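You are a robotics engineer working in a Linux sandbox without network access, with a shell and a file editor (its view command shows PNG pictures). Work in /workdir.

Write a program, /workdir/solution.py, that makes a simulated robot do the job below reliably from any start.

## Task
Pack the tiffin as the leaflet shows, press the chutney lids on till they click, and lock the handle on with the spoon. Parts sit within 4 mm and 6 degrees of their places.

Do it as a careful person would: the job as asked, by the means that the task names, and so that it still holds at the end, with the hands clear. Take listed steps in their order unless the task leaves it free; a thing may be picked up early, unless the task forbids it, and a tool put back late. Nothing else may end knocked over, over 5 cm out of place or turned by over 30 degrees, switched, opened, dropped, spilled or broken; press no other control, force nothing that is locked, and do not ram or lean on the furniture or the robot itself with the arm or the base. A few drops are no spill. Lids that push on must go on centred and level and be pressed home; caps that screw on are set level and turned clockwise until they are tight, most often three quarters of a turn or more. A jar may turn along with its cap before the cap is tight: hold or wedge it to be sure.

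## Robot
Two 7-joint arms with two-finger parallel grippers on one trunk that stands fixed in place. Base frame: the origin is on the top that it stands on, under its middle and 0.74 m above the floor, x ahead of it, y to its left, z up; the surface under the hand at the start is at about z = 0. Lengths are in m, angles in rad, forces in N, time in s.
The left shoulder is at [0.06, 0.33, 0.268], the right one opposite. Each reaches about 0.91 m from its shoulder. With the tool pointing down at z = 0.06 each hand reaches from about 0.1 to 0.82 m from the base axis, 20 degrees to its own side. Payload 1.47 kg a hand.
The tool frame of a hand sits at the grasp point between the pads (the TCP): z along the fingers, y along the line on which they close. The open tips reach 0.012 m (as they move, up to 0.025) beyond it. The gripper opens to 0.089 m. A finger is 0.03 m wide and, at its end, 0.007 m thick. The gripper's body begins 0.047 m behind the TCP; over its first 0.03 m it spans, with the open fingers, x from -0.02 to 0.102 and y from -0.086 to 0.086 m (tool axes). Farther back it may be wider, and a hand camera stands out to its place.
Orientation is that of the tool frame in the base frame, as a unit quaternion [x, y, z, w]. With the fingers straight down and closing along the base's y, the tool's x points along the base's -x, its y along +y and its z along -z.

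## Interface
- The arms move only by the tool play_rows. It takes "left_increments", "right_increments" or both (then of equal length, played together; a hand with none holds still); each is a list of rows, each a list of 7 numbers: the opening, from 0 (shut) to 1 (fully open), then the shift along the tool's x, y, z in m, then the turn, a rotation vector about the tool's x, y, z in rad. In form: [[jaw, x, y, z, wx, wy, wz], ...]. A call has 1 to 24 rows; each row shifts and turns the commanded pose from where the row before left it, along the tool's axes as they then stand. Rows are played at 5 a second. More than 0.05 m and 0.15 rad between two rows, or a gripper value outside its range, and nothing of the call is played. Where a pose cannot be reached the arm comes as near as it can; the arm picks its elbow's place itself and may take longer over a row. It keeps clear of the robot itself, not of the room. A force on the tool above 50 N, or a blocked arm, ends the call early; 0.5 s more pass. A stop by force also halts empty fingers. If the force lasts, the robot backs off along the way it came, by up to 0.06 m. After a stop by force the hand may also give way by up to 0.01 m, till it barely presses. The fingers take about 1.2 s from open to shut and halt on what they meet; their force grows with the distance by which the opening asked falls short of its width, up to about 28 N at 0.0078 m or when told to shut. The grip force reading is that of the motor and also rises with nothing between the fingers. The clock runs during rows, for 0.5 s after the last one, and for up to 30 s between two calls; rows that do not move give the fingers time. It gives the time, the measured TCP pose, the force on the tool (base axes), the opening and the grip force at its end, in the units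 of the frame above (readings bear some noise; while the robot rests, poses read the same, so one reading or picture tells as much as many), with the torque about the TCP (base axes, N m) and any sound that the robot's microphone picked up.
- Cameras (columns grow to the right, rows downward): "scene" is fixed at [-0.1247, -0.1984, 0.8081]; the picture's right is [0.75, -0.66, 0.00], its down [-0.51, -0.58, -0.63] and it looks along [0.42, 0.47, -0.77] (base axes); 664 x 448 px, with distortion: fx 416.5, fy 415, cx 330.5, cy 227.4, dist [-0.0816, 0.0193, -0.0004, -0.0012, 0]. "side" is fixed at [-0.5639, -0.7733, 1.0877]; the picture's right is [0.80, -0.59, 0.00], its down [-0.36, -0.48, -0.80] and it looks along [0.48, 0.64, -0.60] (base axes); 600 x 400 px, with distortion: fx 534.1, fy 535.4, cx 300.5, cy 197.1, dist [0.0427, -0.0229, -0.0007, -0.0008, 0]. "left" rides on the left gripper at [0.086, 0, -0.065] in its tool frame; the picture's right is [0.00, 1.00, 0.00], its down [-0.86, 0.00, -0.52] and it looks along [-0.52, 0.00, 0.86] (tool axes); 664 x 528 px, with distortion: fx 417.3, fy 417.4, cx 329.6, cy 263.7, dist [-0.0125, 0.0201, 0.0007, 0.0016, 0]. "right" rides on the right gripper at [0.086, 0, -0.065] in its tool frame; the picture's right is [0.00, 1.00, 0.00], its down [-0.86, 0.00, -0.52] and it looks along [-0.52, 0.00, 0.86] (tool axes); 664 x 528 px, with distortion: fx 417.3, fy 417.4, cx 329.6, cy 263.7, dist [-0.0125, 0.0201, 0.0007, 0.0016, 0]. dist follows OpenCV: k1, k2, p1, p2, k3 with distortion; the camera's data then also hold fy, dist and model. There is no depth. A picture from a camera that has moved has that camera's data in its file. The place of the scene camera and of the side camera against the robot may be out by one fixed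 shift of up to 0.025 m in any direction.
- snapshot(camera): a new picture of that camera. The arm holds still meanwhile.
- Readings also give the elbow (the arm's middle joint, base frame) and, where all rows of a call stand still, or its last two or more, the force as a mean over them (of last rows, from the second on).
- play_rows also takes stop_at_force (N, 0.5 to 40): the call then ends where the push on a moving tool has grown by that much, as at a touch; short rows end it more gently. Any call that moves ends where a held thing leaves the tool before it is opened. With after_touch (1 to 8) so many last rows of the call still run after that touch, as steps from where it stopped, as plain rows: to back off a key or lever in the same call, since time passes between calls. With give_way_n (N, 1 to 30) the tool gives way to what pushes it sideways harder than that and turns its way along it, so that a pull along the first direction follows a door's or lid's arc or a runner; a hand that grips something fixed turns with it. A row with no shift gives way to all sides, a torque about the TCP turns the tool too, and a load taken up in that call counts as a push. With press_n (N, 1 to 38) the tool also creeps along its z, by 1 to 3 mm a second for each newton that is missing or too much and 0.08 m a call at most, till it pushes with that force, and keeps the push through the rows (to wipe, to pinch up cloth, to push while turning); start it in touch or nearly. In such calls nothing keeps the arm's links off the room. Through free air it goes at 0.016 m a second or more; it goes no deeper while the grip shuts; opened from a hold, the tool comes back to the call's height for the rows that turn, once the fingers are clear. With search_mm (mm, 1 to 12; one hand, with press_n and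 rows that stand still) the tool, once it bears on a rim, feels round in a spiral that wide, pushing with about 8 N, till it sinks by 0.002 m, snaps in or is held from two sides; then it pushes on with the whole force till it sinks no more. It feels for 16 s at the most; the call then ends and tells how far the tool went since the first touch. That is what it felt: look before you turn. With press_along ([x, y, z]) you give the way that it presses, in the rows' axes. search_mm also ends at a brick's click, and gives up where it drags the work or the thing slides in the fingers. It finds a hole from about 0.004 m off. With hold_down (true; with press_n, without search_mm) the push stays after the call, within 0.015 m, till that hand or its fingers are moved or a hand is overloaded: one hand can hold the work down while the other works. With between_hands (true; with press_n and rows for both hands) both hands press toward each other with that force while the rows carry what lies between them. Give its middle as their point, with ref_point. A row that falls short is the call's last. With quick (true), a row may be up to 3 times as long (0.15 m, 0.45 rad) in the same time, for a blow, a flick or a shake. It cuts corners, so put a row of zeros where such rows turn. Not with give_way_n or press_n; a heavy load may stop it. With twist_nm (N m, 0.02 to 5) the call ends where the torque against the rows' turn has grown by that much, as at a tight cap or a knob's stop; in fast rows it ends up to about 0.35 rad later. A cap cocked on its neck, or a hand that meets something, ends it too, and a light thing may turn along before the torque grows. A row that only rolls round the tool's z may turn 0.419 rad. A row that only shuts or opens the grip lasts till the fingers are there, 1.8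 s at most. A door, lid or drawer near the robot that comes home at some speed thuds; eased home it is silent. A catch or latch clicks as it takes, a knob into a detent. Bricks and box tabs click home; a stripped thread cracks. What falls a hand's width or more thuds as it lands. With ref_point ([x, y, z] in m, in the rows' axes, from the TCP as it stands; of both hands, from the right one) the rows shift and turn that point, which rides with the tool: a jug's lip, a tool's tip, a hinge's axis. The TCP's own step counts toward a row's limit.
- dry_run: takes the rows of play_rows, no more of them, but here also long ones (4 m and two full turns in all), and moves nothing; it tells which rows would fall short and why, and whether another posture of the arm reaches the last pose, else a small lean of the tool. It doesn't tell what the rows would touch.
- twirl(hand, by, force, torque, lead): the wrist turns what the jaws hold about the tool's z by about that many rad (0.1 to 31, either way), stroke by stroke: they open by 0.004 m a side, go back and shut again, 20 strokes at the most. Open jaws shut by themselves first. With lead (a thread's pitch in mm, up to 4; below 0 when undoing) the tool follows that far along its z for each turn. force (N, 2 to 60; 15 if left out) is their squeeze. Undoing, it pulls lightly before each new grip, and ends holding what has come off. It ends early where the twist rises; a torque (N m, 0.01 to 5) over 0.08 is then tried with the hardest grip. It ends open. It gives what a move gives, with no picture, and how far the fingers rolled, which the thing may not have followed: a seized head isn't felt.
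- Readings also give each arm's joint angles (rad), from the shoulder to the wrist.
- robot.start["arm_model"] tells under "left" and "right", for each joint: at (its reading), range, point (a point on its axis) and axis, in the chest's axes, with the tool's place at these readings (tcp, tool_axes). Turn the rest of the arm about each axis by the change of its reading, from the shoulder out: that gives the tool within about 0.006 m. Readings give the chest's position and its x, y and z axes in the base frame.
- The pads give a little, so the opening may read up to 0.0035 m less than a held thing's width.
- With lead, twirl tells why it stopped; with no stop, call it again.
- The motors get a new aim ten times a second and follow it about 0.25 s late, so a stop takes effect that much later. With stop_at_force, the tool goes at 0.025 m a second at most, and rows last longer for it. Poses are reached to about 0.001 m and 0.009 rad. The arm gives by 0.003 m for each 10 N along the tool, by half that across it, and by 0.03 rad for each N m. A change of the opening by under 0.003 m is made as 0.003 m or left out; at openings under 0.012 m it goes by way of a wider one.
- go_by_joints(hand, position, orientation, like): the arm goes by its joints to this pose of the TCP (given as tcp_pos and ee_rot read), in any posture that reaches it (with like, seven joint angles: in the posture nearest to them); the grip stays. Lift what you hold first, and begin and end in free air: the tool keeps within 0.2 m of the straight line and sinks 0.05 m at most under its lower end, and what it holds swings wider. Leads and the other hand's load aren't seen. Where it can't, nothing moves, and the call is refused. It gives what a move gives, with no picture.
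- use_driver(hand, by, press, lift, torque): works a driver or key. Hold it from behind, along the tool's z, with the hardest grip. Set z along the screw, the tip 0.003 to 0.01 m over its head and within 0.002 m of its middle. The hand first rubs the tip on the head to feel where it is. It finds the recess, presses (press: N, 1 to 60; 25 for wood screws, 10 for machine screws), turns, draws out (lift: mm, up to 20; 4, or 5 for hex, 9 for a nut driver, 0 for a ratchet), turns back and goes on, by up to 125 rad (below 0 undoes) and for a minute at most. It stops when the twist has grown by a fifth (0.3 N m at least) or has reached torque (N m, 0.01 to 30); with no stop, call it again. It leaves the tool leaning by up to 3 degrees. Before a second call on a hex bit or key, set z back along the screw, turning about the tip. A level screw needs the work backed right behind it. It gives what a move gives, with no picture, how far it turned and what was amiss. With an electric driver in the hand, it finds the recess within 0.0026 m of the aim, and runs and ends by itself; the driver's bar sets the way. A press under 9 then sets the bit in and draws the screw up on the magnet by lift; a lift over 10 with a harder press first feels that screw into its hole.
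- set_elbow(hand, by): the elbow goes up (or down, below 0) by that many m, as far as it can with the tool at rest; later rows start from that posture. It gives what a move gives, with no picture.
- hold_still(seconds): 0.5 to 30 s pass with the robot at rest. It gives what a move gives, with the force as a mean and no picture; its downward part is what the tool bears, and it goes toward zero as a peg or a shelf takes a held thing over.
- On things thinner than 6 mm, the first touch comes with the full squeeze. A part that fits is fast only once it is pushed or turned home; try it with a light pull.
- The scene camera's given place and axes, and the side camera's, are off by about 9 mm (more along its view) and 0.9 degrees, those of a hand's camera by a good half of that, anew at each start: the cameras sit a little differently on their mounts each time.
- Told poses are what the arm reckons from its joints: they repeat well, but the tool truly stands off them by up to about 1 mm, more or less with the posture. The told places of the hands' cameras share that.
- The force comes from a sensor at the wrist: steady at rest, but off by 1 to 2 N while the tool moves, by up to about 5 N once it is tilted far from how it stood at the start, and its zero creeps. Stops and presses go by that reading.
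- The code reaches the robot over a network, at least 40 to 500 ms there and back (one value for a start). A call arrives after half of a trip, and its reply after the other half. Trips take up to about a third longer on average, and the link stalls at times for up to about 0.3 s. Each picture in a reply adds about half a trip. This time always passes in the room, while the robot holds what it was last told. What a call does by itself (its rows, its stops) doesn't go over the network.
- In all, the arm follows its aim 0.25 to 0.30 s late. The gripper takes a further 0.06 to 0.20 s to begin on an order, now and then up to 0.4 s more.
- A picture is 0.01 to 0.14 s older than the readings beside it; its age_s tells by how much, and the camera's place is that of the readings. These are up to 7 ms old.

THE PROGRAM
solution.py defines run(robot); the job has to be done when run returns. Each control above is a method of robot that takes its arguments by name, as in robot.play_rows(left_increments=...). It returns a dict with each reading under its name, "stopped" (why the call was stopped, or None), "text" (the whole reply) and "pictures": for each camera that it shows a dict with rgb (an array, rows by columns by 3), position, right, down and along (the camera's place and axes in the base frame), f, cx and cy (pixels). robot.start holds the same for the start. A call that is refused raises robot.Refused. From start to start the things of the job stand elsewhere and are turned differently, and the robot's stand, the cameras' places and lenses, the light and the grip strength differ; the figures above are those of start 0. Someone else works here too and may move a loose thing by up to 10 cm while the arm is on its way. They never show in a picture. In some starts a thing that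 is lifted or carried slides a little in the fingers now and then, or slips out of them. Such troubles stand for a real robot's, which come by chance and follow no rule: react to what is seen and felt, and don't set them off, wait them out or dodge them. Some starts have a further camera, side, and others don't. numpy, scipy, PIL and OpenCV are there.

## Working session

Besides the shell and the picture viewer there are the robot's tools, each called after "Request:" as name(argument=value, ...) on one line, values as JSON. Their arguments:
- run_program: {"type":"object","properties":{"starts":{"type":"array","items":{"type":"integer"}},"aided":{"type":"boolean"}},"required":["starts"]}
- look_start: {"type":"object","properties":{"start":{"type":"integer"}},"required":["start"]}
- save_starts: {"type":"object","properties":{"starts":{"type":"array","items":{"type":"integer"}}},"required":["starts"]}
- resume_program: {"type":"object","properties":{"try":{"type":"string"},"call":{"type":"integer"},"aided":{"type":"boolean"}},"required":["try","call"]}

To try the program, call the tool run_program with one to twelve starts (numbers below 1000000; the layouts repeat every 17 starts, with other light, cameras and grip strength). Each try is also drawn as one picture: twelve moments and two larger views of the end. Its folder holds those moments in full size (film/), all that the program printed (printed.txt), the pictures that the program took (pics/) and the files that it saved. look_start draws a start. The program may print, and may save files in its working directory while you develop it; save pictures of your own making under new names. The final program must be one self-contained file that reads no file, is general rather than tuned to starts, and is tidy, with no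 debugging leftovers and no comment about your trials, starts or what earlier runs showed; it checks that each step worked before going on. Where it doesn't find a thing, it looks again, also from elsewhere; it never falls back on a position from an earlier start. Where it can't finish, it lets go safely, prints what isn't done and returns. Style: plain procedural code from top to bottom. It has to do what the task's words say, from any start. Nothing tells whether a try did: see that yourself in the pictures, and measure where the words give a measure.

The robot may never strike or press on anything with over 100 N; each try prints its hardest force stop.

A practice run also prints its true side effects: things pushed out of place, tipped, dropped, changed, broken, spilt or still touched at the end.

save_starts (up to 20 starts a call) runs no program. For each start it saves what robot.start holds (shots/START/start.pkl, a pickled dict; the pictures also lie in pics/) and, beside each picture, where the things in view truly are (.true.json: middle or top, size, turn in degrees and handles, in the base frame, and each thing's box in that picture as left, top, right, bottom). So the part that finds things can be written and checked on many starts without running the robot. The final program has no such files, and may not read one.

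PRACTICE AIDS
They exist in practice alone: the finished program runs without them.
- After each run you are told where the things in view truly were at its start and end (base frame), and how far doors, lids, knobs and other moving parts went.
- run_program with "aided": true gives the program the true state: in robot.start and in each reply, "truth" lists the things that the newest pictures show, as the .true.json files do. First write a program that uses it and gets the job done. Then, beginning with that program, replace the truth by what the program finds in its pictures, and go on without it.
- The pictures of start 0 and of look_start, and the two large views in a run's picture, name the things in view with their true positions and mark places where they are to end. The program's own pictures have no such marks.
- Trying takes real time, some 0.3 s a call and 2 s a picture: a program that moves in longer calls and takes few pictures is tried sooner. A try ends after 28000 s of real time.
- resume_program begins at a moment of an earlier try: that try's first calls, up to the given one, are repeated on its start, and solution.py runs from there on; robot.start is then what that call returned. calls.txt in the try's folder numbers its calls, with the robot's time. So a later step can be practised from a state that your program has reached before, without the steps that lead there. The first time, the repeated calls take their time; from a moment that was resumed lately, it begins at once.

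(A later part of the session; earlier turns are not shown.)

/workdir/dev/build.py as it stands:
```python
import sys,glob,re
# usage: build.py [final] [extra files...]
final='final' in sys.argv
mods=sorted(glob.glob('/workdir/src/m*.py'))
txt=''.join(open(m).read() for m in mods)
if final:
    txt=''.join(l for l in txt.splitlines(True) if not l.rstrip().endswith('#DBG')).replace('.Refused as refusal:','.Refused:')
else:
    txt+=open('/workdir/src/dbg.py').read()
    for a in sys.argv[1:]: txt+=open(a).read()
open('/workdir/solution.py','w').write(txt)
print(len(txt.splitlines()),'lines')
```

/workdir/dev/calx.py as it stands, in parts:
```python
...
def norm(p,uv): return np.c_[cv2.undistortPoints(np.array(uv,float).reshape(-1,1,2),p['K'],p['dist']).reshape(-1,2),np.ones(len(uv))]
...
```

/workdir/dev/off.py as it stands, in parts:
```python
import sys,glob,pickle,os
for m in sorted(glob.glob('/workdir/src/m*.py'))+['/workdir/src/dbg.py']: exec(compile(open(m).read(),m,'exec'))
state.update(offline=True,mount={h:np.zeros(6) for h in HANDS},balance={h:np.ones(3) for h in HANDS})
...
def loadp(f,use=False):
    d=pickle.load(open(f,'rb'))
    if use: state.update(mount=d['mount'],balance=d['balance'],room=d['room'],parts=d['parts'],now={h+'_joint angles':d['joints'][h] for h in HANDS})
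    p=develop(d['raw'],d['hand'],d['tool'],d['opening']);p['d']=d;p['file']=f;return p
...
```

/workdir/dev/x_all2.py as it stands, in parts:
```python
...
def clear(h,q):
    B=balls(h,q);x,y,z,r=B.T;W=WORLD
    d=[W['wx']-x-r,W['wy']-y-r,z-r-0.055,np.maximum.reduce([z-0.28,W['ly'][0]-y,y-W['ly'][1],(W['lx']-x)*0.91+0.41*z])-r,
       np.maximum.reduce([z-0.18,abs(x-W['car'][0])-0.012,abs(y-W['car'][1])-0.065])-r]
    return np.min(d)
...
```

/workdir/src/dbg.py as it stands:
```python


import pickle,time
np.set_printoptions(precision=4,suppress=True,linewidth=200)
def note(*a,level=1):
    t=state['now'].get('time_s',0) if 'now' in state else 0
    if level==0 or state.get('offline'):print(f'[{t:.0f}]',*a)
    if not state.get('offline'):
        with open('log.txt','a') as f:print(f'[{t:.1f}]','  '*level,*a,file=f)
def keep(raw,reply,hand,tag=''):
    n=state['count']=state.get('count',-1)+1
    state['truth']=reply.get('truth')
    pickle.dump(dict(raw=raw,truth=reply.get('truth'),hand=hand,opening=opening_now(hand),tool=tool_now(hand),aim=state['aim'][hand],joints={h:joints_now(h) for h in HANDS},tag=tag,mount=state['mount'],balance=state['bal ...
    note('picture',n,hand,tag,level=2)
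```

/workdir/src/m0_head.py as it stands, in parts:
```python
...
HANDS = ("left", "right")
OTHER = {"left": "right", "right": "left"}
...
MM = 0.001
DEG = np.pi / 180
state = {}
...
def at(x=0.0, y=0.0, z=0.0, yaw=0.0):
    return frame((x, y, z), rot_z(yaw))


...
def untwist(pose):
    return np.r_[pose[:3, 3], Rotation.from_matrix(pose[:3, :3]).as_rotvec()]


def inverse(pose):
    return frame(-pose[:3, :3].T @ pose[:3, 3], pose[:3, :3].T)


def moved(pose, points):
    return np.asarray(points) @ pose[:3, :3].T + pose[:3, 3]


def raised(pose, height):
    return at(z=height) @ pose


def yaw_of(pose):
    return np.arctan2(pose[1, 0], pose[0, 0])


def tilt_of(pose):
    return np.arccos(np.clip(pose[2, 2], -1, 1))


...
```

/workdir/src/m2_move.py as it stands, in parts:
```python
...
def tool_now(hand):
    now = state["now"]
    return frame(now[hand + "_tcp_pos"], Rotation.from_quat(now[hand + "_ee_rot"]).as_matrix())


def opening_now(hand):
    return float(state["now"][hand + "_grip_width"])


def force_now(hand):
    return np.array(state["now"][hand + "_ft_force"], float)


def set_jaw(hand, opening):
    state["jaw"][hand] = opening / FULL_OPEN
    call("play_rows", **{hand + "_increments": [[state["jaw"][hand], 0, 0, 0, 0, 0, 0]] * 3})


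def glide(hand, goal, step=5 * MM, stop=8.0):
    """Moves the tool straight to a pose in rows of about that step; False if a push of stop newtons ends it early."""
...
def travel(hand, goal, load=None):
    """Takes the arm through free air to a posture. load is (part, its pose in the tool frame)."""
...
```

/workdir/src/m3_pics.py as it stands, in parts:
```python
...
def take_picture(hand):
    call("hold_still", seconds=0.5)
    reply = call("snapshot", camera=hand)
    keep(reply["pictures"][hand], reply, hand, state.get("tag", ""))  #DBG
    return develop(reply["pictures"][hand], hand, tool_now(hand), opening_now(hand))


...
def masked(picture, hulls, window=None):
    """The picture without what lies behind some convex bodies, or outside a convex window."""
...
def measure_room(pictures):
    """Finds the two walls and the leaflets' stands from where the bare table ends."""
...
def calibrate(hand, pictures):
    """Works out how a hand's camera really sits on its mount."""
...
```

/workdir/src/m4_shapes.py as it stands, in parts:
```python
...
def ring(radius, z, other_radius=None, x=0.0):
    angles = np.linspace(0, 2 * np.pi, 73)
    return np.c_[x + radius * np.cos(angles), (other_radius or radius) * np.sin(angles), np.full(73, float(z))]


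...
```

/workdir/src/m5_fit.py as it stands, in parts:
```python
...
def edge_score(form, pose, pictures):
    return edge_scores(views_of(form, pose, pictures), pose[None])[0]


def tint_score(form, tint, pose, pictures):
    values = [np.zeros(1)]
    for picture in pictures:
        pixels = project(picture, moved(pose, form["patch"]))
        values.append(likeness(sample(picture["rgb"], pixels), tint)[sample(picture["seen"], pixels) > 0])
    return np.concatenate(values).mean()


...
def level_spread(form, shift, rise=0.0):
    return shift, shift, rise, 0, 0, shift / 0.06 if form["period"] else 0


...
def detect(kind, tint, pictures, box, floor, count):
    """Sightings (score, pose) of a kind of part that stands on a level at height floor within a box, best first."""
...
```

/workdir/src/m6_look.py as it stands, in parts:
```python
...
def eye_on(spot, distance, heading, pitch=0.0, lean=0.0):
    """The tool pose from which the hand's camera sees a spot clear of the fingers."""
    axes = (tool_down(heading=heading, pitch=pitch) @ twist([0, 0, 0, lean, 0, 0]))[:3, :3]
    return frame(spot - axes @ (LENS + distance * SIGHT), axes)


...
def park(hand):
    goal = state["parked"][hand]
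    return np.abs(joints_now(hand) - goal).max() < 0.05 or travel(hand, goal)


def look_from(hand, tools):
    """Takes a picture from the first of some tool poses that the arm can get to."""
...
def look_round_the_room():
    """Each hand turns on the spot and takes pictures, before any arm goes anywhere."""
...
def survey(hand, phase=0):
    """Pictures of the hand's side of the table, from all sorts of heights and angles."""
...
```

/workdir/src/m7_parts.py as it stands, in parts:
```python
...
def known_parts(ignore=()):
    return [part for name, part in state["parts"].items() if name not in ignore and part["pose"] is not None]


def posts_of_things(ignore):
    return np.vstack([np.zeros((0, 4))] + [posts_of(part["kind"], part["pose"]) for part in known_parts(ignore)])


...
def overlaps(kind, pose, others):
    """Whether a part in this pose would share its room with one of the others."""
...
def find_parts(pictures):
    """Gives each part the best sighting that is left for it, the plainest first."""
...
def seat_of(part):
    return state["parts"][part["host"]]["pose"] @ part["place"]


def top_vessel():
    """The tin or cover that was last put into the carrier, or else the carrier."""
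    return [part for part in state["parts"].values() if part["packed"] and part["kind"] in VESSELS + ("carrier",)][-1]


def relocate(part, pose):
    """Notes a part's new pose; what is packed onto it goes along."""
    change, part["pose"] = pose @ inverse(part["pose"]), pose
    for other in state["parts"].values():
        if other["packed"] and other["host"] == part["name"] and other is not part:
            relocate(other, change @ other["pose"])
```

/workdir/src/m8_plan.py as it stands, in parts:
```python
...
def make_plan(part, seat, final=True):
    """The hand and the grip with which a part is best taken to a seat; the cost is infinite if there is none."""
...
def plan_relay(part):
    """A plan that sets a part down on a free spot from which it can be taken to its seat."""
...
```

```bash
cd /workdir && cat > src/m9_act.py <<'E'


# ---------------------------------------------------------------- keeping track of the parts

def hulls_of(kind, pose):
    return [moved(pose, np.vstack([ring(radius, 0), ring(radius, top)]) + (x, y, 0))
            for x, y, radius, top in SHAPES[kind]["plan"]]


def past_the_stack(part, pictures):
    """The pictures without what the stack's wall and uprights hide of a part."""
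    carrier, top = state["parts"]["carrier"], top_vessel()
    uprights = [] if part is carrier else [moved(carrier["pose"], upright * MM) for upright in UPRIGHTS]
    walls = [] if top is carrier or top is part else [(top["pose"], top["form"]["top"] - MM)]
    return [dict(masked(picture, uprights), walls=walls) for picture in pictures]


def track(part, pictures, shift, rise=0.0):
    """Brings a standing part's pose up to date; False if the pictures do not show it near its known place."""
    form, views = part["form"], past_the_stack(part, pictures)
    pose = fit(form, part["pose"], views, level_spread(form, shift, rise))
    score = edge_score(form, pose, views) * min(1, 2.5 * tint_score(form, part["tint"], pose, views) + part["packed"])
    note("track", part["name"], round(score, 2), "moved", (untwist(inverse(part["pose"]) @ pose) * 1000).round(1), "true", off_truth(part, pose))  #DBG
    if score > 0.35:
        relocate(part, pose)
    return score > 0.35


def look_at(hand, spot, distance, headings):
    """A picture of a spot from near each of some headings."""
    pictures = []
    for wanted in headings:
        near = wanted + np.array([0, 25, -25, 50, -50, 75, -75]) * DEG
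        pictures += look_from(hand, [eye_on(spot, distance + more, heading, pitch)
                                     for more, pitch in ((0, 0), (0.05, 0), (0.05, 0.25), (0.05, -0.3)) for heading in near])
    return pictures


def inspect_stack(hand):
    """Measures the carrier and what lies open in it from two sides; gives the names of the parts it missed."""
    carrier, parts = state["parts"]["carrier"], list(state["parts"].values())
    state["tag"] = "inspect"  #DBG
    sides = sorted(yaw_of(carrier["pose"]) + np.array([90, -90]) * DEG, key=lambda side: np.cos(side - yaw_of(tool_now(hand))))
    pictures = look_at(hand, moved(carrier["pose"], (0, 0, 0.07)), 0.255, sides)
    state["measured by"] = hand
    first = [part is top_vessel() for part in parts].index(True)
    shown = [carrier] + [part for part in parts[max(first, 1):] if part["packed"]]
    lidded = [part["host"] for part in shown if part["kind"] == "lid"]
    missed = [part["name"] for part in shown if part["name"] not in lidded
              and not track(part, pictures, (1.5 if part["tint"] == "steel" else 3) * MM, 0.7 * MM)]
    for lid in shown:
        if lid["kind"] == "lid":
            state["parts"][lid["host"]]["pose"] = lid["pose"] @ inverse(lid["place"])
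    return missed


def find_again(part, hand):
    """Looks for a part that is not where it was: round its last place first, then all over the table."""
    last, room = part["pose"][:3, 3] * (1, 1, 0), state["room"]
    state["tag"] = "search"  #DBG
    for phase in range(3):
        if phase:
            pictures = [picture for side in (hand, OTHER[hand]) for picture in survey(side, 2 * phase)]
            box = (0.0, room["front"], room["left"] - 1.15, room["left"])
        else:
            pictures = look_at(hand, last, 0.36, yaw_of(tool_now(hand)) + np.array([180, 60, -60]) * DEG)
            box = np.repeat(last[:2], 2) + (-0.14, 0.14, -0.14, 0.14)
        for score, pose in detect(part["kind"], part["tint"], pictures, box, 2 * MM, 8):
            note("search", part["name"], phase, round(score, 2), pose[:3, 3])  #DBG
            if score > 0.45 and not overlaps(part["kind"], pose, known_parts((part["name"],))):
                relocate(part, pose)
                return True
    return False


# ---------------------------------------------------------------- picking up and setting down

def take_over(hand):
    state["at work"] = hand
    return park(OTHER[hand])


def reach(hand, joints, load=None):
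    """Travels to a posture; one that cannot be reached is left out of later plans."""
    arrived = travel(hand, joints, load)
    if not arrived and not state["now"]["stopped"]:
        state["refused"].append(joints)
    return arrived


def rise_to(hand, height):
    aim = state["aim"][hand]
    return glide(hand, raised(aim, max(height - aim[2, 3], 3 * MM)))


def pick_up(part, plan):
    """Takes a part and lifts it."""
    hand, style = plan["hand"], GRIPS[part["kind"]]
    set_jaw(hand, style["wide"])
    if not reach(hand, plan["over part"]):
        return False
    height = state["aim"][hand][2, 3]
    part["pose"] = part["pose"] @ plan["pick turn"]
    glide(hand, raised(part["pose"] @ plan["tool"], 0.056))
    state["tag"] = "pick " + part["name"]  #DBG
    if not track(part, [take_picture(hand)], 4 * MM):
        rise_to(hand, height)
        find_again(part, hand)
        return False
    low = part["pose"] @ plan["tool"]
    if glide(hand, raised(low, 0.035)) and glide(hand, low, 2.5 * MM, 5):
        set_jaw(hand, style["tight"])
        note("grip", part["name"], opening_now(hand), state["now"][hand + "_grasp_force"], force_now(hand))  #DBG
        if abs(opening_now(hand) - style["width"]) < 2.5 * MM:
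            plan["held"] = inverse(plan["tool"])
            rise_to(hand, height)
            return True
        set_jaw(hand, style["wide"])
    rise_to(hand, height)
    return False


def measure_hold(part, plan):
    """Finds out how a part sits in the fingers and where its seat is; False if the fingers have lost it."""
    hand, form, kind = plan["hand"], part["form"], part["kind"]
    state["tag"] = "hold " + part["name"]  #DBG
    picture, tool = take_picture(hand), state["aim"][hand]
    if kind == "roll":
        form = dict(form, bodies=[form["bodies"][0] * (1, opening_now(hand) / 0.028, 1)])
    turns = {"laddu": (0, 0, 0), "roll": (0, 2, 1), "pot": (0.3, 1, 0), "lid": (0.3, 1, 0)}.get(kind, (1, 2, 1))
    spread = np.r_[np.array([2, 1, 0.7]) * MM, np.array(turns) * DEG]
    pose = fit(form, tool @ plan["held"], [picture], spread, tool @ at(z=0.015))
    score = edge_score(form, pose, [picture])
    note("hold", part["name"], round(score, 2), "off grip", (untwist(plan["tool"] @ inverse(tool) @ pose) * 1000).round(1), "true", off_truth(part, pose), opening_now(hand))  #DBG
    if score < 0.35 or abs(opening_now(hand) - GRIPS[kind]["width"]) > 3 * MM:
        return False
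    plan["held"] = inverse(tool) @ pose
    if plan["spot"] is None:
        track(state["parts"][part["host"]], [masked(picture, hulls_of(kind, pose))], 0.7 * MM)
    return True


def tool_over_seat(part, plan, height):
    """The tool pose that holds a part that far over its seat."""
    seat = seat_of(part) if plan["spot"] is None else plan["spot"]
    return raised(seat @ plan["seat turn"], height) @ inverse(plan["held"])


def lower(part, plan):
    """Lowers a held part onto its seat; False if it is lost or stopped on the way."""
    hand, drop = plan["hand"], GRIPS[part["kind"]]["drop"] * (plan["spot"] is None)
    height = (state["aim"][hand] - tool_over_seat(part, plan, 0))[2, 3]
    for height in [height - 3 * MM] + [0.047] * (part["tint"] != "steel" and height > 0.06):
        if not (glide(hand, tool_over_seat(part, plan, height)) and measure_hold(part, plan)
                and glide(hand, tool_over_seat(part, plan, height + 2.5 * MM))):
            return False
    if glide(hand, tool_over_seat(part, plan, drop or 4 * MM), 2.5 * MM, 4) and not drop:
        glide(hand, tool_over_seat(part, plan, -2.5 * MM), 0.6 * MM, 2.5)
    short = (tool_now(hand) - tool_over_seat(part, plan, drop))[2, 3]
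    note("lowered", part["name"], round(short * 1000, 1), force_now(hand))  #DBG
    return short < 3 * MM


def move_part(part, plan):
    """Carries a plan out; False if the part did not get there."""
    hand = plan["hand"]
    take_over(hand)
    if state["measured by"] != hand and plan["spot"] is None:
        inspect_stack(hand)
    if not pick_up(part, plan):
        return False
    part["packed"] = False
    arrived = reach(hand, plan["over seat"], (part["name"], plan["held"]))
    height = state["aim"][hand][2, 3]
    if part["kind"] == "spoon" and plan["spot"] is None:
        placed = arrived and thread_spoon(part, plan)
    else:
        placed = arrived and (lower(part, plan) or rise_to(hand, height) and lower(part, plan))
    if not placed:
        state["tag"] = "failed"; take_picture(hand); note("FAILED", part["name"], off_truth(part, seat_of(part)), level=0); raise StopIteration  #DBG
    if part["kind"] == "lid" and plan["spot"] is None:
        press(hand)
    set_jaw(hand, GRIPS[part["kind"]]["loose"])
    part["pose"] = seat_of(part) if plan["spot"] is None else plan["spot"]
    part["packed"] = plan["spot"] is None
    rise_to(hand, height)
    return placed


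def press(hand):
    start, zero = state["aim"][hand], force_now(hand)
    here = tool_now(hand)
    drift = np.zeros(3)
    for _ in range(9):
        glide(hand, at(*(-drift[:2]), -2.3 * MM) @ state["aim"][hand], stop=20)
        push = force_now(hand) - zero
        drift = (tool_now(hand) - here)[:3, 3] - push * 0.15 * MM
        note("press", push, ((tool_now(hand) - here)[:3, 3] * 1000).round(1))  #DBG
        if push[2] > 36 or "click" in state["now"]["text"]:
            break
    glide(hand, start, stop=40)


def thread_spoon(part, plan):
    return False


def pack(part):
    """Takes a part to its place in the carrier and checks that it sits there."""
    for _ in range(8):
        plan = make_plan(part, seat_of(part))
        if plan["cost"] == np.inf:
            plan = plan_relay(part)
        note("plan", part["name"], round(plan["cost"], 1), plan.get("hand"), plan.get("over part"), plan.get("over seat"), plan.get("spot") is not None)  #DBG
        if plan["cost"] == np.inf:
            return False
        if move_part(part, plan) and part["packed"]:
            missed = inspect_stack(plan["hand"])
            note(part["name"], plan["hand"], missed, "seen", (untwist(inverse(seat_of(part)) @ part["pose"]) * 1000).round(1)[[0, 1, 2, 5]], "true", true_in_carrier(part), level=0)  #DBG
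            return True
    return False


def choose_spoon_side():
    """Turns the carrier's frame so that the spoon goes in from the end that is easier to reach."""
    parts = state["parts"]
    carrier, spoon, costs = parts["carrier"], parts["spoon"], []
    state["parts"] = {"carrier": carrier, "spoon": spoon}
    for _ in range(2):
        carrier["pose"] = carrier["pose"] @ at(yaw=np.pi)
        cost = make_plan(spoon, seat_of(spoon))["cost"]
        costs.append((cost if cost < np.inf else 10 + plan_relay(spoon)["cost"], carrier["pose"]))
    carrier["pose"] = min(costs, key=lambda pair: pair[0])[1]
    state["parts"] = parts


def run(robot):
    state.clear()
    state.update({"robot": robot, "now": dict(robot.start), "refused": [], "at work": "right", "measured by": None,
                  "mount": dict.fromkeys(HANDS, np.zeros(6)), "balance": dict.fromkeys(HANDS, np.ones(3)),
                  "jaw": dict.fromkeys(HANDS, 1.0)})
    state["aim"] = {hand: tool_now(hand) for hand in HANDS}
    state["parts"] = {name: {"name": name, "kind": kind, "tint": tint, "form": SHAPES[kind], "host": host,
                             "place": at(*np.multiply(place, MM)), "pose": None, "packed": kind == "carrier"}
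                      for name, kind, tint, host, place in LEAFLET}
    pictures = look_round_the_room()
    for phase in range(3):
        for hand in HANDS:
            pictures += survey(hand, phase)
            calibrate(hand, pictures)
        if find_parts(pictures):
            break
    posts = posts_of_things(())
    state["room"].update(bare=measure_room(pictures)["bare"], clutter=(posts[:, 1] - posts[:, 2]).min() - 0.13)
    choose_spoon_side()
    for part in list(state["parts"].values())[1:]:
        if not pack(part):
            print("Not done:", part["name"])
            break
E
python3 - <<'E'
p='/workdir/src/dbg.py';s=open(p).read()
s=s.replace("parts=state.get('parts'))","parts={n:{k:v for k,v in q.items() if k!='form'} for n,q in state.get('parts',{}).items()},calls=state.get('calls'),jaw=state.get('jaw'),parked=state.get('parked'),aims=state['aim'])")
s+='''KNOWN=('time_s','left_','right_','chest','head pan','left joints allow','right joints allow')
def odd_lines(name,reply):
    state['calls']=state.get('calls',0)+1
    for l in reply.get('text','').splitlines():
        if l.strip() and not l.startswith(KNOWN) and name!='snapshot':note('said',name,l[:300])
TRUE_NAME={'carrier':'tiffin carrier','two-part tin':'two-part','four-part tin':'four-part','cover':'shallow','handle':'carrying','spoon':'locking','roll':'cheela roll','laddu':'laddu','lid':'chutney pot lid'}
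def truth_of(part,pose):
    n=TRUE_NAME.get(part['kind']) or {'red':'tomato','green':'mint'}[part['tint']]
    T=[o for o in state.get('truth') or [] if o['name'].startswith(n)]
    return min(T,key=lambda o:np.linalg.norm(np.array(o['centre'])-moved(pose,(0,0,o['size'][2]/2))),default=None)
def off_truth(part,pose):
    o=truth_of(part,pose)
    if o is None:return None
    per=part['form']['period']/DEG
    d=(moved(inverse(pose),o['centre'])-(0,0,o['size'][2]/2))*1000
    return f"{d.round(1)} yaw {((o['yaw']-yaw_of(pose)/DEG+per/2)%per-per/2) if per else 0:.1f} tilt {o['tilt']}/{tilt_of(pose)/DEG:.1f}"
def true_in_carrier(part):
    c=state['parts']['carrier'];o=truth_of(c,c['pose'])
    if o is None:return None
    y=yaw_of(c['pose'])/DEG;T=at(*o['centre'][:2],0,(y+(o['yaw']-y+90)%180-90)*DEG);q=part;P=np.eye(4)
    while q is not c:P=q['place']@P;q=state['parts'][q['host']]
    return off_truth(part,T@P)
if 'run' in globals():
    real_run=run
    def run(robot):
        try:real_run(robot)
        except StopIteration:pass
'''
open(p,'w').write(s)
p='/workdir/dev/off.py';s=open(p).read()
s=s.replace("parts=d['parts'],","parts={n:dict(q,form=SHAPES[q['kind']]) for n,q in (d['parts'] or {}).items()},truth=d['truth'],")
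open(p,'w').write(s)
E
python3 dev/build.py
```

```text
1419 lines
```

Request:
run_program(starts=[12,17,23,26], aided=true)

```text
start 12: the program ran to its end; ended at 221 s after 121 calls; force stops 0; side effects: tiffin low is still touched; picture: runs/012_start12/film.png
truly, at the start (base frame, m): tiffin carrier middle [0.304, 0.165, 0.09], turned -91.0 degrees; two-part tiffin tin middle [0.207, 0.36, 0.025], turned 78.0 degrees; two-part tiffin tin middle [0.287, 0.542, 0.025], turned -75.0 degrees; four-part tiffin tin middle [0.492, 0.499, 0.025], turned 89.0 degrees; shallow tiffin cover middle [0.433, 0.331, 0.009], turned -85.0 degrees; carrying handle middle [0.464, 0.109, 0.025], turned 0.0 degrees; locking spoon middle [0.509, -0.081, 0.019], turned -90.0 degrees; cheela roll middle [0.323, -0.006, 0.015], turned -8.0 degrees; cheela roll middle [0.316, -0.066, 0.015], turned -3.0 degrees; laddu middle [0.279, -0.121, 0.019], turned 84.0 degrees; laddu middle [0.272, -0.183, 0.019], turned 154.0 degrees; laddu middle [0.341, -0.128, 0.019], turned -136.0 degrees; laddu middle [0.334, -0.19, 0.019], turned -66.0 degrees; mint chutney pot middle [0.323, 0.299, 0.014], turned -83.0 degrees; tomato chutney pot middle [0.455, -0.023, 0.014], turned 4.0 degrees; chutney pot lid middle [0.585, -0.149, 0.005], turned -102.0 degrees
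truly, at the end (base frame, m): tiffin carrier middle [0.304, 0.165, 0.09], turned -91.0 degrees; two-part tiffin tin middle [0.207, 0.36, 0.086], turned 78.0 degrees; two-part tiffin tin middle [0.287, 0.542, 0.025], turned -75.0 degrees; four-part tiffin tin middle [0.492, 0.499, 0.025], turned 89.0 degrees; shallow tiffin cover middle [0.433, 0.331, 0.009], turned -85.0 degrees; carrying handle middle [0.464, 0.109, 0.025], turned 0.0 degrees; locking spoon middle [0.509, -0.081, 0.019], turned -90.0 degrees; cheela roll middle [0.323, -0.006, 0.015], turned -8.0 degrees; cheela roll middle [0.316, -0.066, 0.015], turned -3.0 degrees; laddu middle [0.279, -0.121, 0.019], turned 84.0 degrees; laddu middle [0.272, -0.183, 0.019], turned 154.0 degrees; laddu middle [0.341, -0.128, 0.019], turned -136.0 degrees; laddu middle [0.334, -0.19, 0.019], turned -66.0 degrees; mint chutney pot middle [0.323, 0.299, 0.014], turned -83.0 degrees; tomato chutney pot middle [0.455, -0.023, 0.014], turned 4.0 degrees; chutney pot lid middle [0.585, -0.149, 0.005], turned -102.0 degrees
[220] FAILED lower tin [-193.8  -98.4   57.5] yaw -11.5 tilt 0/0.0

start 17: the program ran to its end; ended at 245 s after 136 calls; force stops 0; side effects: tiffin mid is still touched; picture: runs/012_start17/film.png
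truly, at the start (base frame, m): tiffin carrier middle [0.254, 0.364, 0.09], turned -90.0 degrees; two-part tiffin tin middle [0.098, 0.518, 0.025], turned 175.0 degrees; two-part tiffin tin middle [0.176, 0.673, 0.025], turned -169.0 degrees; four-part tiffin tin middle [0.386, 0.739, 0.025], turned 137.0 degrees; shallow tiffin cover middle [0.396, 0.47, 0.009], turned -89.0 degrees; carrying handle middle [0.411, 0.322, 0.025], turned -2.0 degrees; locking spoon middle [0.45, 0.132, 0.019], turned -87.0 degrees; cheela roll middle [0.236, 0.238, 0.015], turned -4.0 degrees; cheela roll middle [0.233, 0.179, 0.015], turned 1.0 degrees; laddu middle [0.2, 0.121, 0.019], turned 88.0 degrees; laddu middle [0.197, 0.059, 0.019], turned 158.0 degrees; laddu middle [0.262, 0.118, 0.019], turned -132.0 degrees; laddu middle [0.259, 0.056, 0.019], turned -62.0 degrees; mint chutney pot middle [0.125, -0.072, 0.014], turned -137.0 degrees; tomato chutney pot middle [0.381, 0.171, 0.014], turned 24.0 degrees; chutney pot lid middle [0.628, 0.04, 0.005], turned 91.0 degrees
truly, at the end (base frame, m): tiffin carrier middle [0.254, 0.364, 0.09], turned -90.0 degrees; two-part tiffin tin middle [0.098, 0.518, 0.025], turned 175.0 degrees; two-part tiffin tin middle [0.254, 0.363, 0.198], turned -91.0 degrees; four-part tiffin tin middle [0.386, 0.739, 0.025], turned 137.0 degrees; shallow tiffin cover middle [0.396, 0.47, 0.009], turned -89.0 degrees; carrying handle middle [0.411, 0.322, 0.025], turned -2.0 degrees; locking spoon middle [0.45, 0.132, 0.019], turned -87.0 degrees; cheela roll middle [0.236, 0.238, 0.015], turned -4.0 degrees; cheela roll middle [0.233, 0.179, 0.015], turned 1.0 degrees; laddu middle [0.2, 0.121, 0.019], turned 88.0 degrees; laddu middle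 [0.197, 0.059, 0.019], turned 158.0 degrees; laddu middle [0.262, 0.118, 0.019], turned -132.0 degrees; laddu middle [0.259, 0.056, 0.019], turned -62.0 degrees; mint chutney pot middle [0.125, -0.072, 0.014], turned -137.0 degrees; tomato chutney pot middle [0.381, 0.171, 0.014], turned 24.0 degrees; chutney pot lid middle [0.628, 0.04, 0.005], turned 91.0 degrees
[244] FAILED lower tin [  0.7  -0.6 169.1] yaw -0.3 tilt 0/0.0

start 23: the program crashed; ended at 285 s after 153 calls; force stops 0; side effects: tiffin roll1 is still touched; picture: runs/012_start23/film.png
truly, at the start (base frame, m): tiffin carrier middle [0.302, 0.028, 0.09], turned -90.0 degrees; two-part tiffin tin middle [0.295, 0.191, 0.025], turned -83.0 degrees; two-part tiffin tin middle [0.221, 0.397, 0.025], turned 75.0 degrees; four-part tiffin tin middle [0.45, 0.295, 0.025], turned -87.0 degrees; shallow tiffin cover middle [0.449, 0.105, 0.009], turned -84.0 degrees; carrying handle middle [0.464, -0.041, 0.025], turned 0.0 degrees; locking spoon middle [0.493, -0.269, 0.019], turned -96.0 degrees; cheela roll middle [0.299, -0.133, 0.015], turned -2.0 degrees; cheela roll middle [0.299, -0.193, 0.015], turned 3.0 degrees; laddu middle [0.268, -0.252, 0.019], turned 90.0 degrees; laddu middle [0.268, -0.314, 0.019], turned 160.0 degrees; laddu middle [0.33, -0.252, 0.019], turned -130.0 degrees; laddu middle [0.33, -0.314, 0.019], turned -60.0 degrees; mint chutney pot middle [0.156, 0.0, 0.014], turned 48.0 degrees; tomato chutney pot middle [0.424, -0.21, 0.014], turned 34.0 degrees; chutney pot lid middle [0.603, -0.352, 0.005], turned 105.0 degrees
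truly, at the end (base frame, m): tiffin carrier middle [0.302, 0.028, 0.09], turned -90.0 degrees; two-part tiffin tin middle [0.302, 0.027, 0.029], turned 89.0 degrees; two-part tiffin tin middle [0.221, 0.397, 0.025], turned 75.0 degrees; four-part tiffin tin middle [0.45, 0.295, 0.025], turned -87.0 degrees; shallow tiffin cover middle [0.449, 0.105, 0.009], turned -84.0 degrees; carrying handle middle [0.464, -0.041, 0.025], turned 0.0 degrees; locking spoon middle [0.493, -0.269, 0.019], turned -96.0 degrees; cheela roll middle [0.322, 0.026, 0.2], turned -91.0 degrees; cheela roll middle [0.299, -0.193, 0.015], turned 3.0 degrees; laddu middle [0.268, -0.252, 0.019], turned 90.0 degrees; laddu middle [0.268, -0.314, 0.019], turned 160.0 degrees; laddu middle [0.33, -0.252, 0.019], turned -130.0 degrees; laddu middle [0.33, -0.314, 0.019], turned -60.0 degrees; mint chutney pot middle [0.156, 0.0, 0.014], turned 48.0 degrees; tomato chutney pot middle [0.424, -0.21, 0.014], turned 34.0 degrees; chutney pot lid middle [0.603, -0.352, 0.005], turned 105.0 degrees
[260] lower tin right [] seen [ 0.9  0.4 -0.4 -3.6] true [1. 0. 1.] yaw -1.0 tilt 0/0.0
Traceback (most recent call last):
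  File "solution.py", line 1418, in run
    try:real_run(robot)
        ~~~~~~~~^^^^^^^
  File "solution.py", line 1376, in run
    if not pack(part):
           ~~~~^^^^^^
  File "solution.py", line 1336, in pack
    if move_part(part, plan) and part["packed"]:
       ~~~~~~~~~^^^^^^^^^^^^
  File "solution.py", line 1297, in move_part
    placed = arrived and (lower(part, plan) or rise_to(hand, height) and lower(part, plan))
                          ~~~~~^^^^^^^^^^^^
  File "solution.py", line 1272, in lower
    for height in [height - 3 * MM] + [0.047] * (part["tint"] != "steel" and height > 0.06):
                                      ~~~~~~~~^~~~~~~~~~~~~~~~~~~~~~~~~~~~~~~~~~~~~~~~~~~~~
TypeError: can't multiply sequence by non-int of type 'numpy.bool'

start 26: the program crashed; ended at 305 s after 149 calls; force stops 0; side effects: tiffin roll2 is still touched; picture: runs/012_start26/film.png
truly, at the start (base frame, m): tiffin carrier middle [0.224, 0.083, 0.09], turned -176.0 degrees; two-part tiffin tin middle [0.222, 0.272, 0.025], turned -180.0 degrees; two-part tiffin tin middle [0.169, 0.456, 0.025], turned -175.0 degrees; four-part tiffin tin middle [0.454, 0.375, 0.025], turned -106.0 degrees; shallow tiffin cover middle [0.464, 0.204, 0.009], turned -90.0 degrees; carrying handle middle [0.428, 0.062, 0.025], turned 14.0 degrees; locking spoon middle [0.497, -0.137, 0.019], turned -96.0 degrees; cheela roll middle [0.278, -0.059, 0.015], turned 0.0 degrees; cheela roll middle [0.28, -0.119, 0.015], turned 5.0 degrees; laddu middle [0.251, -0.179, 0.019], turned 92.0 degrees; laddu middle [0.253, -0.241, 0.019], turned 162.0 degrees; laddu middle [0.313, -0.177, 0.019], turned -128.0 degrees; laddu middle [0.315, -0.239, 0.019], turned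 -58.0 degrees; mint chutney pot middle [0.398, -0.102, 0.014], turned 84.0 degrees; tomato chutney pot middle [0.425, -0.241, 0.014], turned 131.0 degrees; chutney pot lid middle [0.561, -0.245, 0.005], turned -52.0 degrees
truly, at the end (base frame, m): tiffin carrier middle [0.224, 0.083, 0.09], turned -176.0 degrees; two-part tiffin tin middle [0.223, 0.084, 0.029], turned -176.0 degrees; two-part tiffin tin middle [0.169, 0.456, 0.025], turned -175.0 degrees; four-part tiffin tin middle [0.454, 0.375, 0.025], turned -106.0 degrees; shallow tiffin cover middle [0.464, 0.204, 0.009], turned -90.0 degrees; carrying handle middle [0.428, 0.062, 0.025], turned 14.0 degrees; locking spoon middle [0.497, -0.137, 0.019], turned -96.0 degrees; cheela roll middle [0.278, -0.059, 0.015], turned 0.0 degrees; cheela roll middle [0.222, 0.102, 0.203], turned 3.0 degrees; laddu middle [0.251, -0.179, 0.019], turned 92.0 degrees; laddu middle [0.253, -0.241, 0.019], turned 162.0 degrees; laddu middle [0.313, -0.177, 0.019], turned -128.0 degrees; laddu middle [0.315, -0.239, 0.019], turned -58.0 degrees; mint chutney pot middle [0.398, -0.102, 0.014], turned 84.0 degrees; tomato chutney pot middle [0.425, -0.241, 0.014], turned 131.0 degrees; chutney pot lid middle [0.561, -0.245, 0.005], turned -52.0 degrees
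[280] lower tin right [] seen [-1.   0.8  0.5 -5.1] true [-0.9  1.1  1. ] yaw 0.0 tilt 0/0.0
Traceback (most recent call last):
  File "solution.py", line 1418, in run
    try:real_run(robot)
        ~~~~~~~~^^^^^^^
  File "solution.py", line 1376, in run
    if not pack(part):
           ~~~~^^^^^^
  File "solution.py", line 1336, in pack
    if move_part(part, plan) and part["packed"]:
       ~~~~~~~~~^^^^^^^^^^^^
  File "solution.py", line 1297, in move_part
    placed = arrived and (lower(part, plan) or rise_to(hand, height) and lower(part, plan))
                          ~~~~~^^^^^^^^^^^^
  File "solution.py", line 1272, in lower
    for height in [height - 3 * MM] + [0.047] * (part["tint"] != "steel" and height > 0.06):
                                      ~~~~~~~~^~~~~~~~~~~~~~~~~~~~~~~~~~~~~~~~~~~~~~~~~~~~~
TypeError: can't multiply sequence by non-int of type 'numpy.bool'
```

```bash
cd /workdir && for s in 12 17 23 26; do echo == $s; sed -n '/plan lower/,$p' runs/012_start$s/log.txt | cut -c1-220 | grep -v picture; done
```

```text
== 12
[153.9]    plan lower tin 1.1 right [ 1.0255  1.1548  0.7169  0.7208 -0.6536  1.4187  0.1123] [ 1.0231  0.362   0.      1.5243  0.      1.2553 -0.5312] False
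[185.3]      go right [-0.69 -0.18  1.41  2.1   0.    0.81 -0.28] 0.038 None
[187.8]      go right [ 0.5  -0.5  -0.    2.44 -0.    1.19  0.44] 0.017 None
[190.5]      go right [ 1.12  0.26 -0.    1.66  0.    1.22  1.13] 0.045 None
[197.2]      go right [ 1.11  0.27 -0.    1.65  0.    1.22 -2.02] 0.101 None
[198.5]    track carrier 0.78 moved [-0.5 -0.1  0.1 -0.  -0.   7.7] true [ 0.4  0.4 -0. ] yaw -0.5 tilt 0/0.0
[202.7]      go right [ 1.1   0.28  0.01  1.34 -0.    1.52 -2.02] 0.114 None
[206.0]      go right [ 1.03  1.15  0.72  0.72 -0.65  1.42  0.11] 0.017 None
[207.0]      glide [263.3 348.5 108.3] [-0.1 -0.2 -0.2 -4.1  1.8 -3.6] [-0.6  0.3 -0.3] 0.0252
[208.2]    track lower tin 0.8 moved [-0.2 -0.3  0.  -0.  -0.  -2.5] true [0.3 0.3 0.7] yaw -0.2 tilt 0/0.0
[210.2]      glide [263.  348.6  87.3] [ 0.   0.1  0.  -4.1  1.8  3.9] [-0.4  0.2 -0.2] 0.0252
[213.5]      glide [263.  348.6  52.3] [-0.1  0.2  0.4 -4.1  1.8  3.9] [-0.4  0.1 -0.3] 0.0252
[215.5]    grip lower tin 0.0044 26.3 [-0.1  0.7  0.2]
[218.8]      glide [263.  348.6 112.3] [-0.  -0.5  0.6 -0.3 -2.8  1.1] [-0.2  0.2 -1.8] 0.0044
[218.8]    no route right [ 1.04   1.155  0.691  0.709 -0.63   1.422  0.108] [ 1.0231  0.362   0.      1.5243  0.      1.2553 -0.5312]
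[220.2]  FAILED lower tin [-193.8  -98.4   57.5] yaw -11.5 tilt 0/0.0
== 17
[157.7]    plan lower tin 0.9 left [-1.1531 -0.3465  0.      2.753  -0.      0.7351 -0.9591] [-0.1313 -0.7962  0.      2.6455  0.      1.2923  1.4271] False
[188.9]      go right [ 1.4   0.46 -0.53  1.52 -0.    1.   -0.08] 0.057 None
[191.6]      go right [-0.   -0.5   0.    2.44  0.    1.19 -0.03] 0.004 None
[193.9]      go right [-1.1  -0.6   0.    2.2   0.    1.54  0.  ] 0.035 None
[195.8]      go left [-0.17 -1.06  0.    2.75  0.    1.45 -0.19] 0.011 None
[201.5]      go left [-0.45 -1.06  0.19  2.74  0.17  1.46  2.76] 0.024 None
[202.7]    track carrier 0.7 moved [-0.1 -0.  -0.3 -0.  -0.  13.4] true [ 0.1 -0.2 -0.4] yaw -0.1 tilt 0/0.0
[210.5]      go left [-1.15 -0.41  0.    2.71  0.    0.84 -0.96] 0.033 None
[211.6]      go left [-1.15 -0.35  0.    2.75 -0.    0.74 -0.96] 0.042 None
[212.5]      glide [187.  616.1 108.5] [ 0.2 -0.1 -0.3 -0.2  2.  -2.3] [ 0.  -0.2 -0.1] 0.0247
[213.7]    track lower tin 0.8 moved [ 0.4  0.4  0.  -0.  -0.  -3. ] true [-0.6 -0.9  0.5] yaw 0.1 tilt 0/0.0
[215.6]      glide [186.5 615.6  87.5] [-0.2  0.3  0.1 -2.2  1.8 -5.3] [0.1 0.1 0.1] 0.0247
[218.9]      glide [186.5 615.6  52.5] [ 0.3 -0.3 -0.1 -2.2  1.8 -5.3] [0.1 0.  0.2] 0.0247
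[220.9]    grip lower tin 0.0043 19.9 [0.3 0.1 0.4]
[224.0]      glide [186.5 615.6 112.5] [-0.3  0.6 -0.2 -4.  -0.4 -5.3] [ 0.1 -0.2 -1.2] 0.0043
[225.6]      go left [-1.15 -0.56 -0.    2.49  0.    1.22 -0.96] 0.04 None
[229.2]      go left [-0.13 -0.8   0.    2.65  0.    1.29  1.43] 0.019 None
[230.1]      glide [311.7 364.2 241. ] [ 0.2  0.1 -0.2 -2.8 -0.   1.1] [-0.1  0.  -0.9] 0.0043
[231.3]    hold lower tin 0.81 off grip [-1.2 -0.1 -0.6  1.8  3.9 -3.4] true [ 1.2 -0.1  0.6] yaw 0.1 tilt 0/0.2 0.0043
[231.3]    track carrier 0.69 moved [ 0.2  0.  -0.  -0.   0.  -7.5] true [-0.1 -0.2 -0.4] yaw 0.4 tilt 0/0.0
[232.6]      glide [311.9 362.7 244. ] [ 0.2  0.4  0.2 -0.4  2.5 -0.2] [ 0.6  0.3 -0.8] 0.0043
[235.3]    said play_rows stopped in row 10 (left hand): the force on the tool changed by as much as was asked; the commanded pose now lies on the row's line, as far along as the tool got
[235.3]    glide stop [  0.2   0.1 162.9] [0.6 0.  0. ] stopped in row 10 (left hand): the force on the tool changed by as much as was asked; the commanded pose now lies on the row's line, as far along as the tool got
[235.3]    lowered lower tin 166.9 [0.6 0.  0. ]
[236.9]      glide [312.1 362.8 244. ] [-0.3 -0.1 -0.5 -4.2  9.9 -0. ] [ 0.3 -0.1 -0.8] 0.0043
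[237.8]      glide [311.9 362.7 241. ] [-0.2 -0.   0.1 -6.   5.3  5.4] [ 0.1 -0.1 -0.8] 0.0043
[239.1]    hold lower tin 0.82 off grip [-1.1  0.4 -1.2  4.1  5.1 -6.2] true [ 0.7 -0.6  1.1] yaw -0.5 tilt 1/0.2 0.0043
[239.1]    track carrier 0.69 moved [ 0.2  0.3 -0.  -0.   0.  -6.3] true [-0.3 -0.6 -0.4] yaw 0.7 tilt 0/0.0
[240.4]      glide [311.9 362.6 243.9] [-0.3 -0.7 -0.2 -5.5  3.7  1.9] [ 0.2  0.  -1.1] 0.0043
[243.2]    said play_rows stopped in row 10 (left hand): the force on the tool changed by as much as was asked; the commanded pose now lies on the row's line, as far along as the tool got
[243.2]    glide stop [ -0.1  -0.3 163.2] [ 0.3  0.  -0.2] stopped in row 10 (left hand): the force on the tool changed by as much as was asked; the commanded pose now lies on the row's line, as far along as the tool got
[243.2]    lowered lower tin 167.2 [ 0.3  0.  -0.2]
[244.4]  FAILED lower tin [  0.7  -0.6 169.1] yaw -0.3 tilt 0/0.0
== 23
[148.6]    plan lower tin 0.6 right [1.2383 0.3719 0.     1.9008 0.     0.8689 2.6802] [ 0.8755 -0.0205 -0.      2.018   0.      1.1441 -0.7024] False
[181.7]      go right [ 0.98 -0.14  0.    2.14  0.    1.14  0.97] 0.056 None
[187.6]      go right [ 0.97 -0.13  0.    2.13  0.    1.14 -2.17] 0.07 None
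[188.8]    track carrier 0.67 moved [ -0.6   1.   -0.1   0.    0.  -10.1] true [ 0.3 -0.2 -0.8] yaw 0.2 tilt 0/0.0
[197.7]      go right [1.24 0.27 0.   1.79 0.   1.09 2.68] 0.026 None
[198.9]      go right [1.24 0.37 0.   1.9  0.   0.87 2.68] 0.03 None
[199.8]      glide [237.2 183.2 109.1] [ 0.4 -0.3  0.2 -3.   2.6  1.6] [ 0.2  0.3 -0.1] 0.0255
[200.9]    track lower tin 0.74 moved [ 0.  -1.5 -0.   0.   0.   1.2] true [ 0.2  0.8 -0.1] yaw -0.5 tilt 0/0.0
[202.8]      glide [238.8 183.4  88.1] [ 0.  -0.3 -0.3 -3.   2.6  2.8] [0.2 0.2 0.1] 0.0255
[206.3]      glide [238.8 183.4  53.1] [-0.2 -0.1  0.2 -3.   2.6  2.8] [0.5 0.1 0. ] 0.0255
[208.2]    grip lower tin 0.0044 26.4 [ 0.5 -0.1  0.1]
[211.3]      glide [238.8 183.4 113.1] [-0.5 -0.4  0.3 -4.3  1.1  2.8] [ 0.3  0.1 -1.1] 0.0044
[212.6]      go right [1.22 0.24 0.01 1.68 0.   1.23 2.68] 0.026 None
[217.3]      go right [ 0.88 -0.02 -0.    2.02  0.    1.14 -0.7 ] 0.066 None
[218.2]      glide [359.7  28.1 241. ] [ 0.2  0.4 -0.4  2.8 -0.   2.6] [ 0.2  0.1 -0.7] 0.0044
[219.4]    hold lower tin 0.84 off grip [-1.3 -0.8 -0.5  0.8  0.1 10.6] true [1.6 0.6 0.5] yaw -0.4 tilt 0/0.0 0.0044
[219.4]    track carrier 0.69 moved [-0.1 -0.6  0.  -0.   0.  -5.9] true [ 0.3  0.4 -0.8] yaw 0.5 tilt 0/0.0
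[220.6]      glide [359.9  25.9 244. ] [-0.1  0.2  0.1  0.6 -1.3  3.1] [ 0.3  0.4 -0.9] 0.0044
[237.2]      glide [359.9  25.9  61.7] [-0.5 -0.2 -1.8  0.6 -1.3  0.2] [ 0.1  0.2 -0.7] 0.0044
[239.9]      glide [359.9  25.9  55.2] [ 0.1  0.1 -2.4  0.6 -1.3  0.2] [ 0.1  0.  -0.7] 0.0044
[239.9]    lowered lower tin -0.1 [ 0.1  0.  -0.7]
[250.4]      glide [359.9  25.9 244. ] [ 0.2 -0.4 -2.8 -0.8  0.2  0.2] [0.1 0.1 0.2] 0.0161
[253.2]      go right [ 0.98 -0.14  0.    2.14  0.    1.14  0.99] 0.063 None
[259.1]      go right [ 0.97 -0.13 -0.    2.13 -0.    1.14 -2.16] 0.064 None
[260.3]    track carrier 0.55 moved [ 0.   0.8 -0.   0.   0.   1.2] true [ 0.3 -0.4 -0.7] yaw 0.4 tilt 0/0.0
[260.3]    track lower tin 0.92 moved [ 0.9  0.4 -0.4 -0.  -0.  -3.6] true [ 0.4 -0.7  0.2] yaw -0.3 tilt 0/0.0
[260.3]  lower tin right [] seen [ 0.9  0.4 -0.4 -3.6] true [1. 0. 1.] yaw -1.0 tilt 0/0.0
[260.3]    plan first roll 2.2 right [ 0.691  -0.3079  0.      2.7812  0.      0.6683  0.7243] [ 0.9385 -0.081  -0.      2.1467 -0.      1.0758  2.5206] False
[266.8]      go right [ 0.69 -0.53  0.    2.61  0.    1.06  0.72] 0.038 None
[268.1]      go right [ 0.69 -0.31  0.    2.78  0.    0.67  0.72] 0.009 None
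[269.0]      glide [ 299.1 -132.3   91.5] [-0.3 -0.   0.5  0.  -0.  -1.3] [0.1 0.2 0. ] 0.0421
[270.2]    track first roll 0.84 moved [ 0.4 -0.5  0.   0.  -0.  -0.4] true [-0.3  1.3  0.5] yaw -0.1 tilt 0/0.0
[272.0]      glide [ 298.7 -131.7   70.5] [-0.   0.2 -0.3  0.   0.  -1.7] [0.1 0.2 0.3] 0.0421
[275.3]      glide [ 298.7 -131.7   35.5] [-0.2  0.4  0.   0.   0.  -1.7] [0.3 0.2 0.4] 0.0421
[277.3]    said play_rows stopped in row 3 (right hand): the held thing left the tool; the commanded pose is now the measured one
[277.3]    grip first roll 0.0252 1.9 [0.2 0.2 0.2]
[280.5]      glide [ 298.7 -131.7   95.5] [-0.1  0.5 -0.4  0.   0.   0.3] [ 0.3  0.4 -0.5] 0.0247
[282.0]      go right [ 0.69 -0.57 -0.    2.5  -0.    1.22  0.73] 0.024 None
[284.9]      go right [ 0.94 -0.08 -0.    2.15 -0.    1.08  2.52] 0.078 None
== 26
[167.7]    plan lower tin 0.7 right [ 1.2781  0.4523  0.      1.7847 -0.      0.9046  1.2625] [ 1.1256 -0.2659  0.      2.2707 -0.      1.1368  1.0566] False
[201.3]      go right [ 1.19 -0.1   0.    2.1   0.    1.14 -0.45] 0.064 None
[207.7]      go right [ 1.19 -0.09 -0.    2.09 -0.    1.14  2.69] 0.128 None
[209.1]    track carrier 0.76 moved [-2.5  0.   1.4 -0.  -0.   2. ] true [1.3 1.  0.4] yaw -0.1 tilt 0/0.0
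[214.7]      go right [ 1.28  0.45  0.    1.78 -0.    0.9   1.26] 0.005 None
[215.8]      glide [224.  214.3 107.1] [ 0.4 -0.1  0.4  0.  -6.   3.6] [ 0.2 -0.3  0. ] 0.0252
[217.0]    track lower tin 0.73 moved [ 2.9  0.9  0.  -0.  -0.  -6.4] true [-1.8 -1.2  1.9] yaw -0.5 tilt 0/0.0
[219.2]      glide [220.8 213.3  86.1] [ 0.1  0.4 -0.4  0.  -6.  -2.9] [ 0.3 -0.2 -0.2] 0.0252
[222.9]      glide [220.8 213.3  51.1] [ 0.3  0.3  0.3  0.  -6.  -2.9] [0.2 0.  0.5] 0.0252
[225.0]    grip lower tin 0.0044 25.5 [0.1 0.1 0.5]
[228.4]      glide [220.8 213.3 111.1] [ 0.4  0.3 -0.9  0.  -6.  -2.9] [ 0.3  0.3 -0.7] 0.0044
[229.8]      go right [ 1.27  0.35  0.02  1.67 -0.    1.13  1.27] 0.006 None
[232.4]      go right [ 1.13 -0.27  0.    2.27 -0.    1.14  1.06] 0.017 None
[233.6]      glide [226.8  24.6 241. ] [-0.1 -0.7  0.4  4.1 -3.9  0.9] [ 0.7 -0.1 -1. ] 0.0044
[235.0]    hold lower tin 0.67 off grip [-0.6 -0.3  0.7  0.3  2.2 -2.4] true [-0.8 -0.7  1.3] yaw 0.1 tilt 0/0.1 0.0044
[235.0]    track carrier 0.68 moved [-0.1 -0.5 -0.   0.  -0.  -7.8] true [1.4 1.5 0.4] yaw 0.4 tilt 0/0.0
[236.5]      glide [226.   23.7 242.8] [-0.  -1.   0.4  3.8 -1.7 -4.5] [ 0.1 -0.1 -0.9] 0.0044
[254.7]      glide [226.   23.7  59.3] [-0.4 -0.6 -0.8  3.8 -1.7 -4.5] [ 0.8 -0.1 -0.7] 0.0044
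[258.7]    said play_rows stopped in row 10 (right hand): the force on the tool changed by as much as was asked; the commanded pose now lies on the row's line, as far along as the tool got
[258.7]    glide stop [-0.2  0.5  2.4] [-0.1  0.3  0.5] stopped in row 10 (right hand): the force on the tool changed by as much as was asked; the commanded pose now lies on the row's line, as far along as the tool got
[258.7]    lowered lower tin -0.1 [-0.1  0.3  0.5]
[269.7]      glide [225.8  24.2 244. ] [-0.3  0.8  0.4  0.   0.   0. ] [ 0.3 -0.3  0. ] 0.016
[272.5]      go right [ 1.19 -0.11  0.    2.11  0.    1.14 -0.44] 0.006 None
[278.9]      go right [ 1.2  -0.1   0.    2.1   0.    1.14  2.7 ] 0.082 None
[280.2]    track carrier 0.71 moved [ 0.1  0.7 -0.2 -0.  -0.   8.9] true [1.3 0.8 0.6] yaw -0.1 tilt 0/0.0
[280.2]    track lower tin 0.96 moved [-1.   0.8  0.5 -0.  -0.  -5.1] true [1.4 1.1 0.6] yaw 0.2 tilt 0/0.0
[280.2]  lower tin right [] seen [-1.   0.8  0.5 -5.1] true [-0.9  1.1  1. ] yaw 0.0 tilt 0/0.0
[280.2]    plan first roll 2.3 right [ 0.7624 -0.3323 -0.      2.8024 -0.      0.6715  0.6785] [ 1.215  -0.0226  0.      2.082  -0.      1.0823  1.1481] False
[286.1]      go right [ 0.76 -0.33 -0.    2.8  -0.    0.67  0.68] 0.012 None
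[287.3]      glide [ 279.7 -120.2   91.4] [ 0.1 -0.1  0.4  0.2 -4.   1.8] [-0.1  0.4  0.2] 0.042
[288.5]    track first roll 0.81 moved [ 0.5  0.   0.  -0.  -0.   1.1] true [-0.9 -1.2  0.6] yaw 0.1 tilt 0/0.0
[290.7]      glide [ 279.2 -120.3   70.4] [ 0.   0.2  0.1  0.2 -4.   3. ] [ 0.2 -0.3  0.2] 0.042
[294.2]      glide [ 279.2 -120.3   35.4] [ 0.1  0.1  0.1  2.2 -3.9  3. ] [0.2 0.1 0.6] 0.042
[296.7]    grip first roll 0.0256 1.9 [0.3 0.1 0.8]
[300.0]      glide [ 279.2 -120.3   95.4] [ 0.4 -0.2 -0.7  2.1 -1.9  3. ] [ 0.2  0.  -0.6] 0.0256
[301.8]      go right [ 0.77 -0.59 -0.    2.51 -0.    1.22  0.68] 0.028 None
[304.5]      go right [ 1.22 -0.02  0.    2.08 -0.    1.08  1.15] 0.082 None
```

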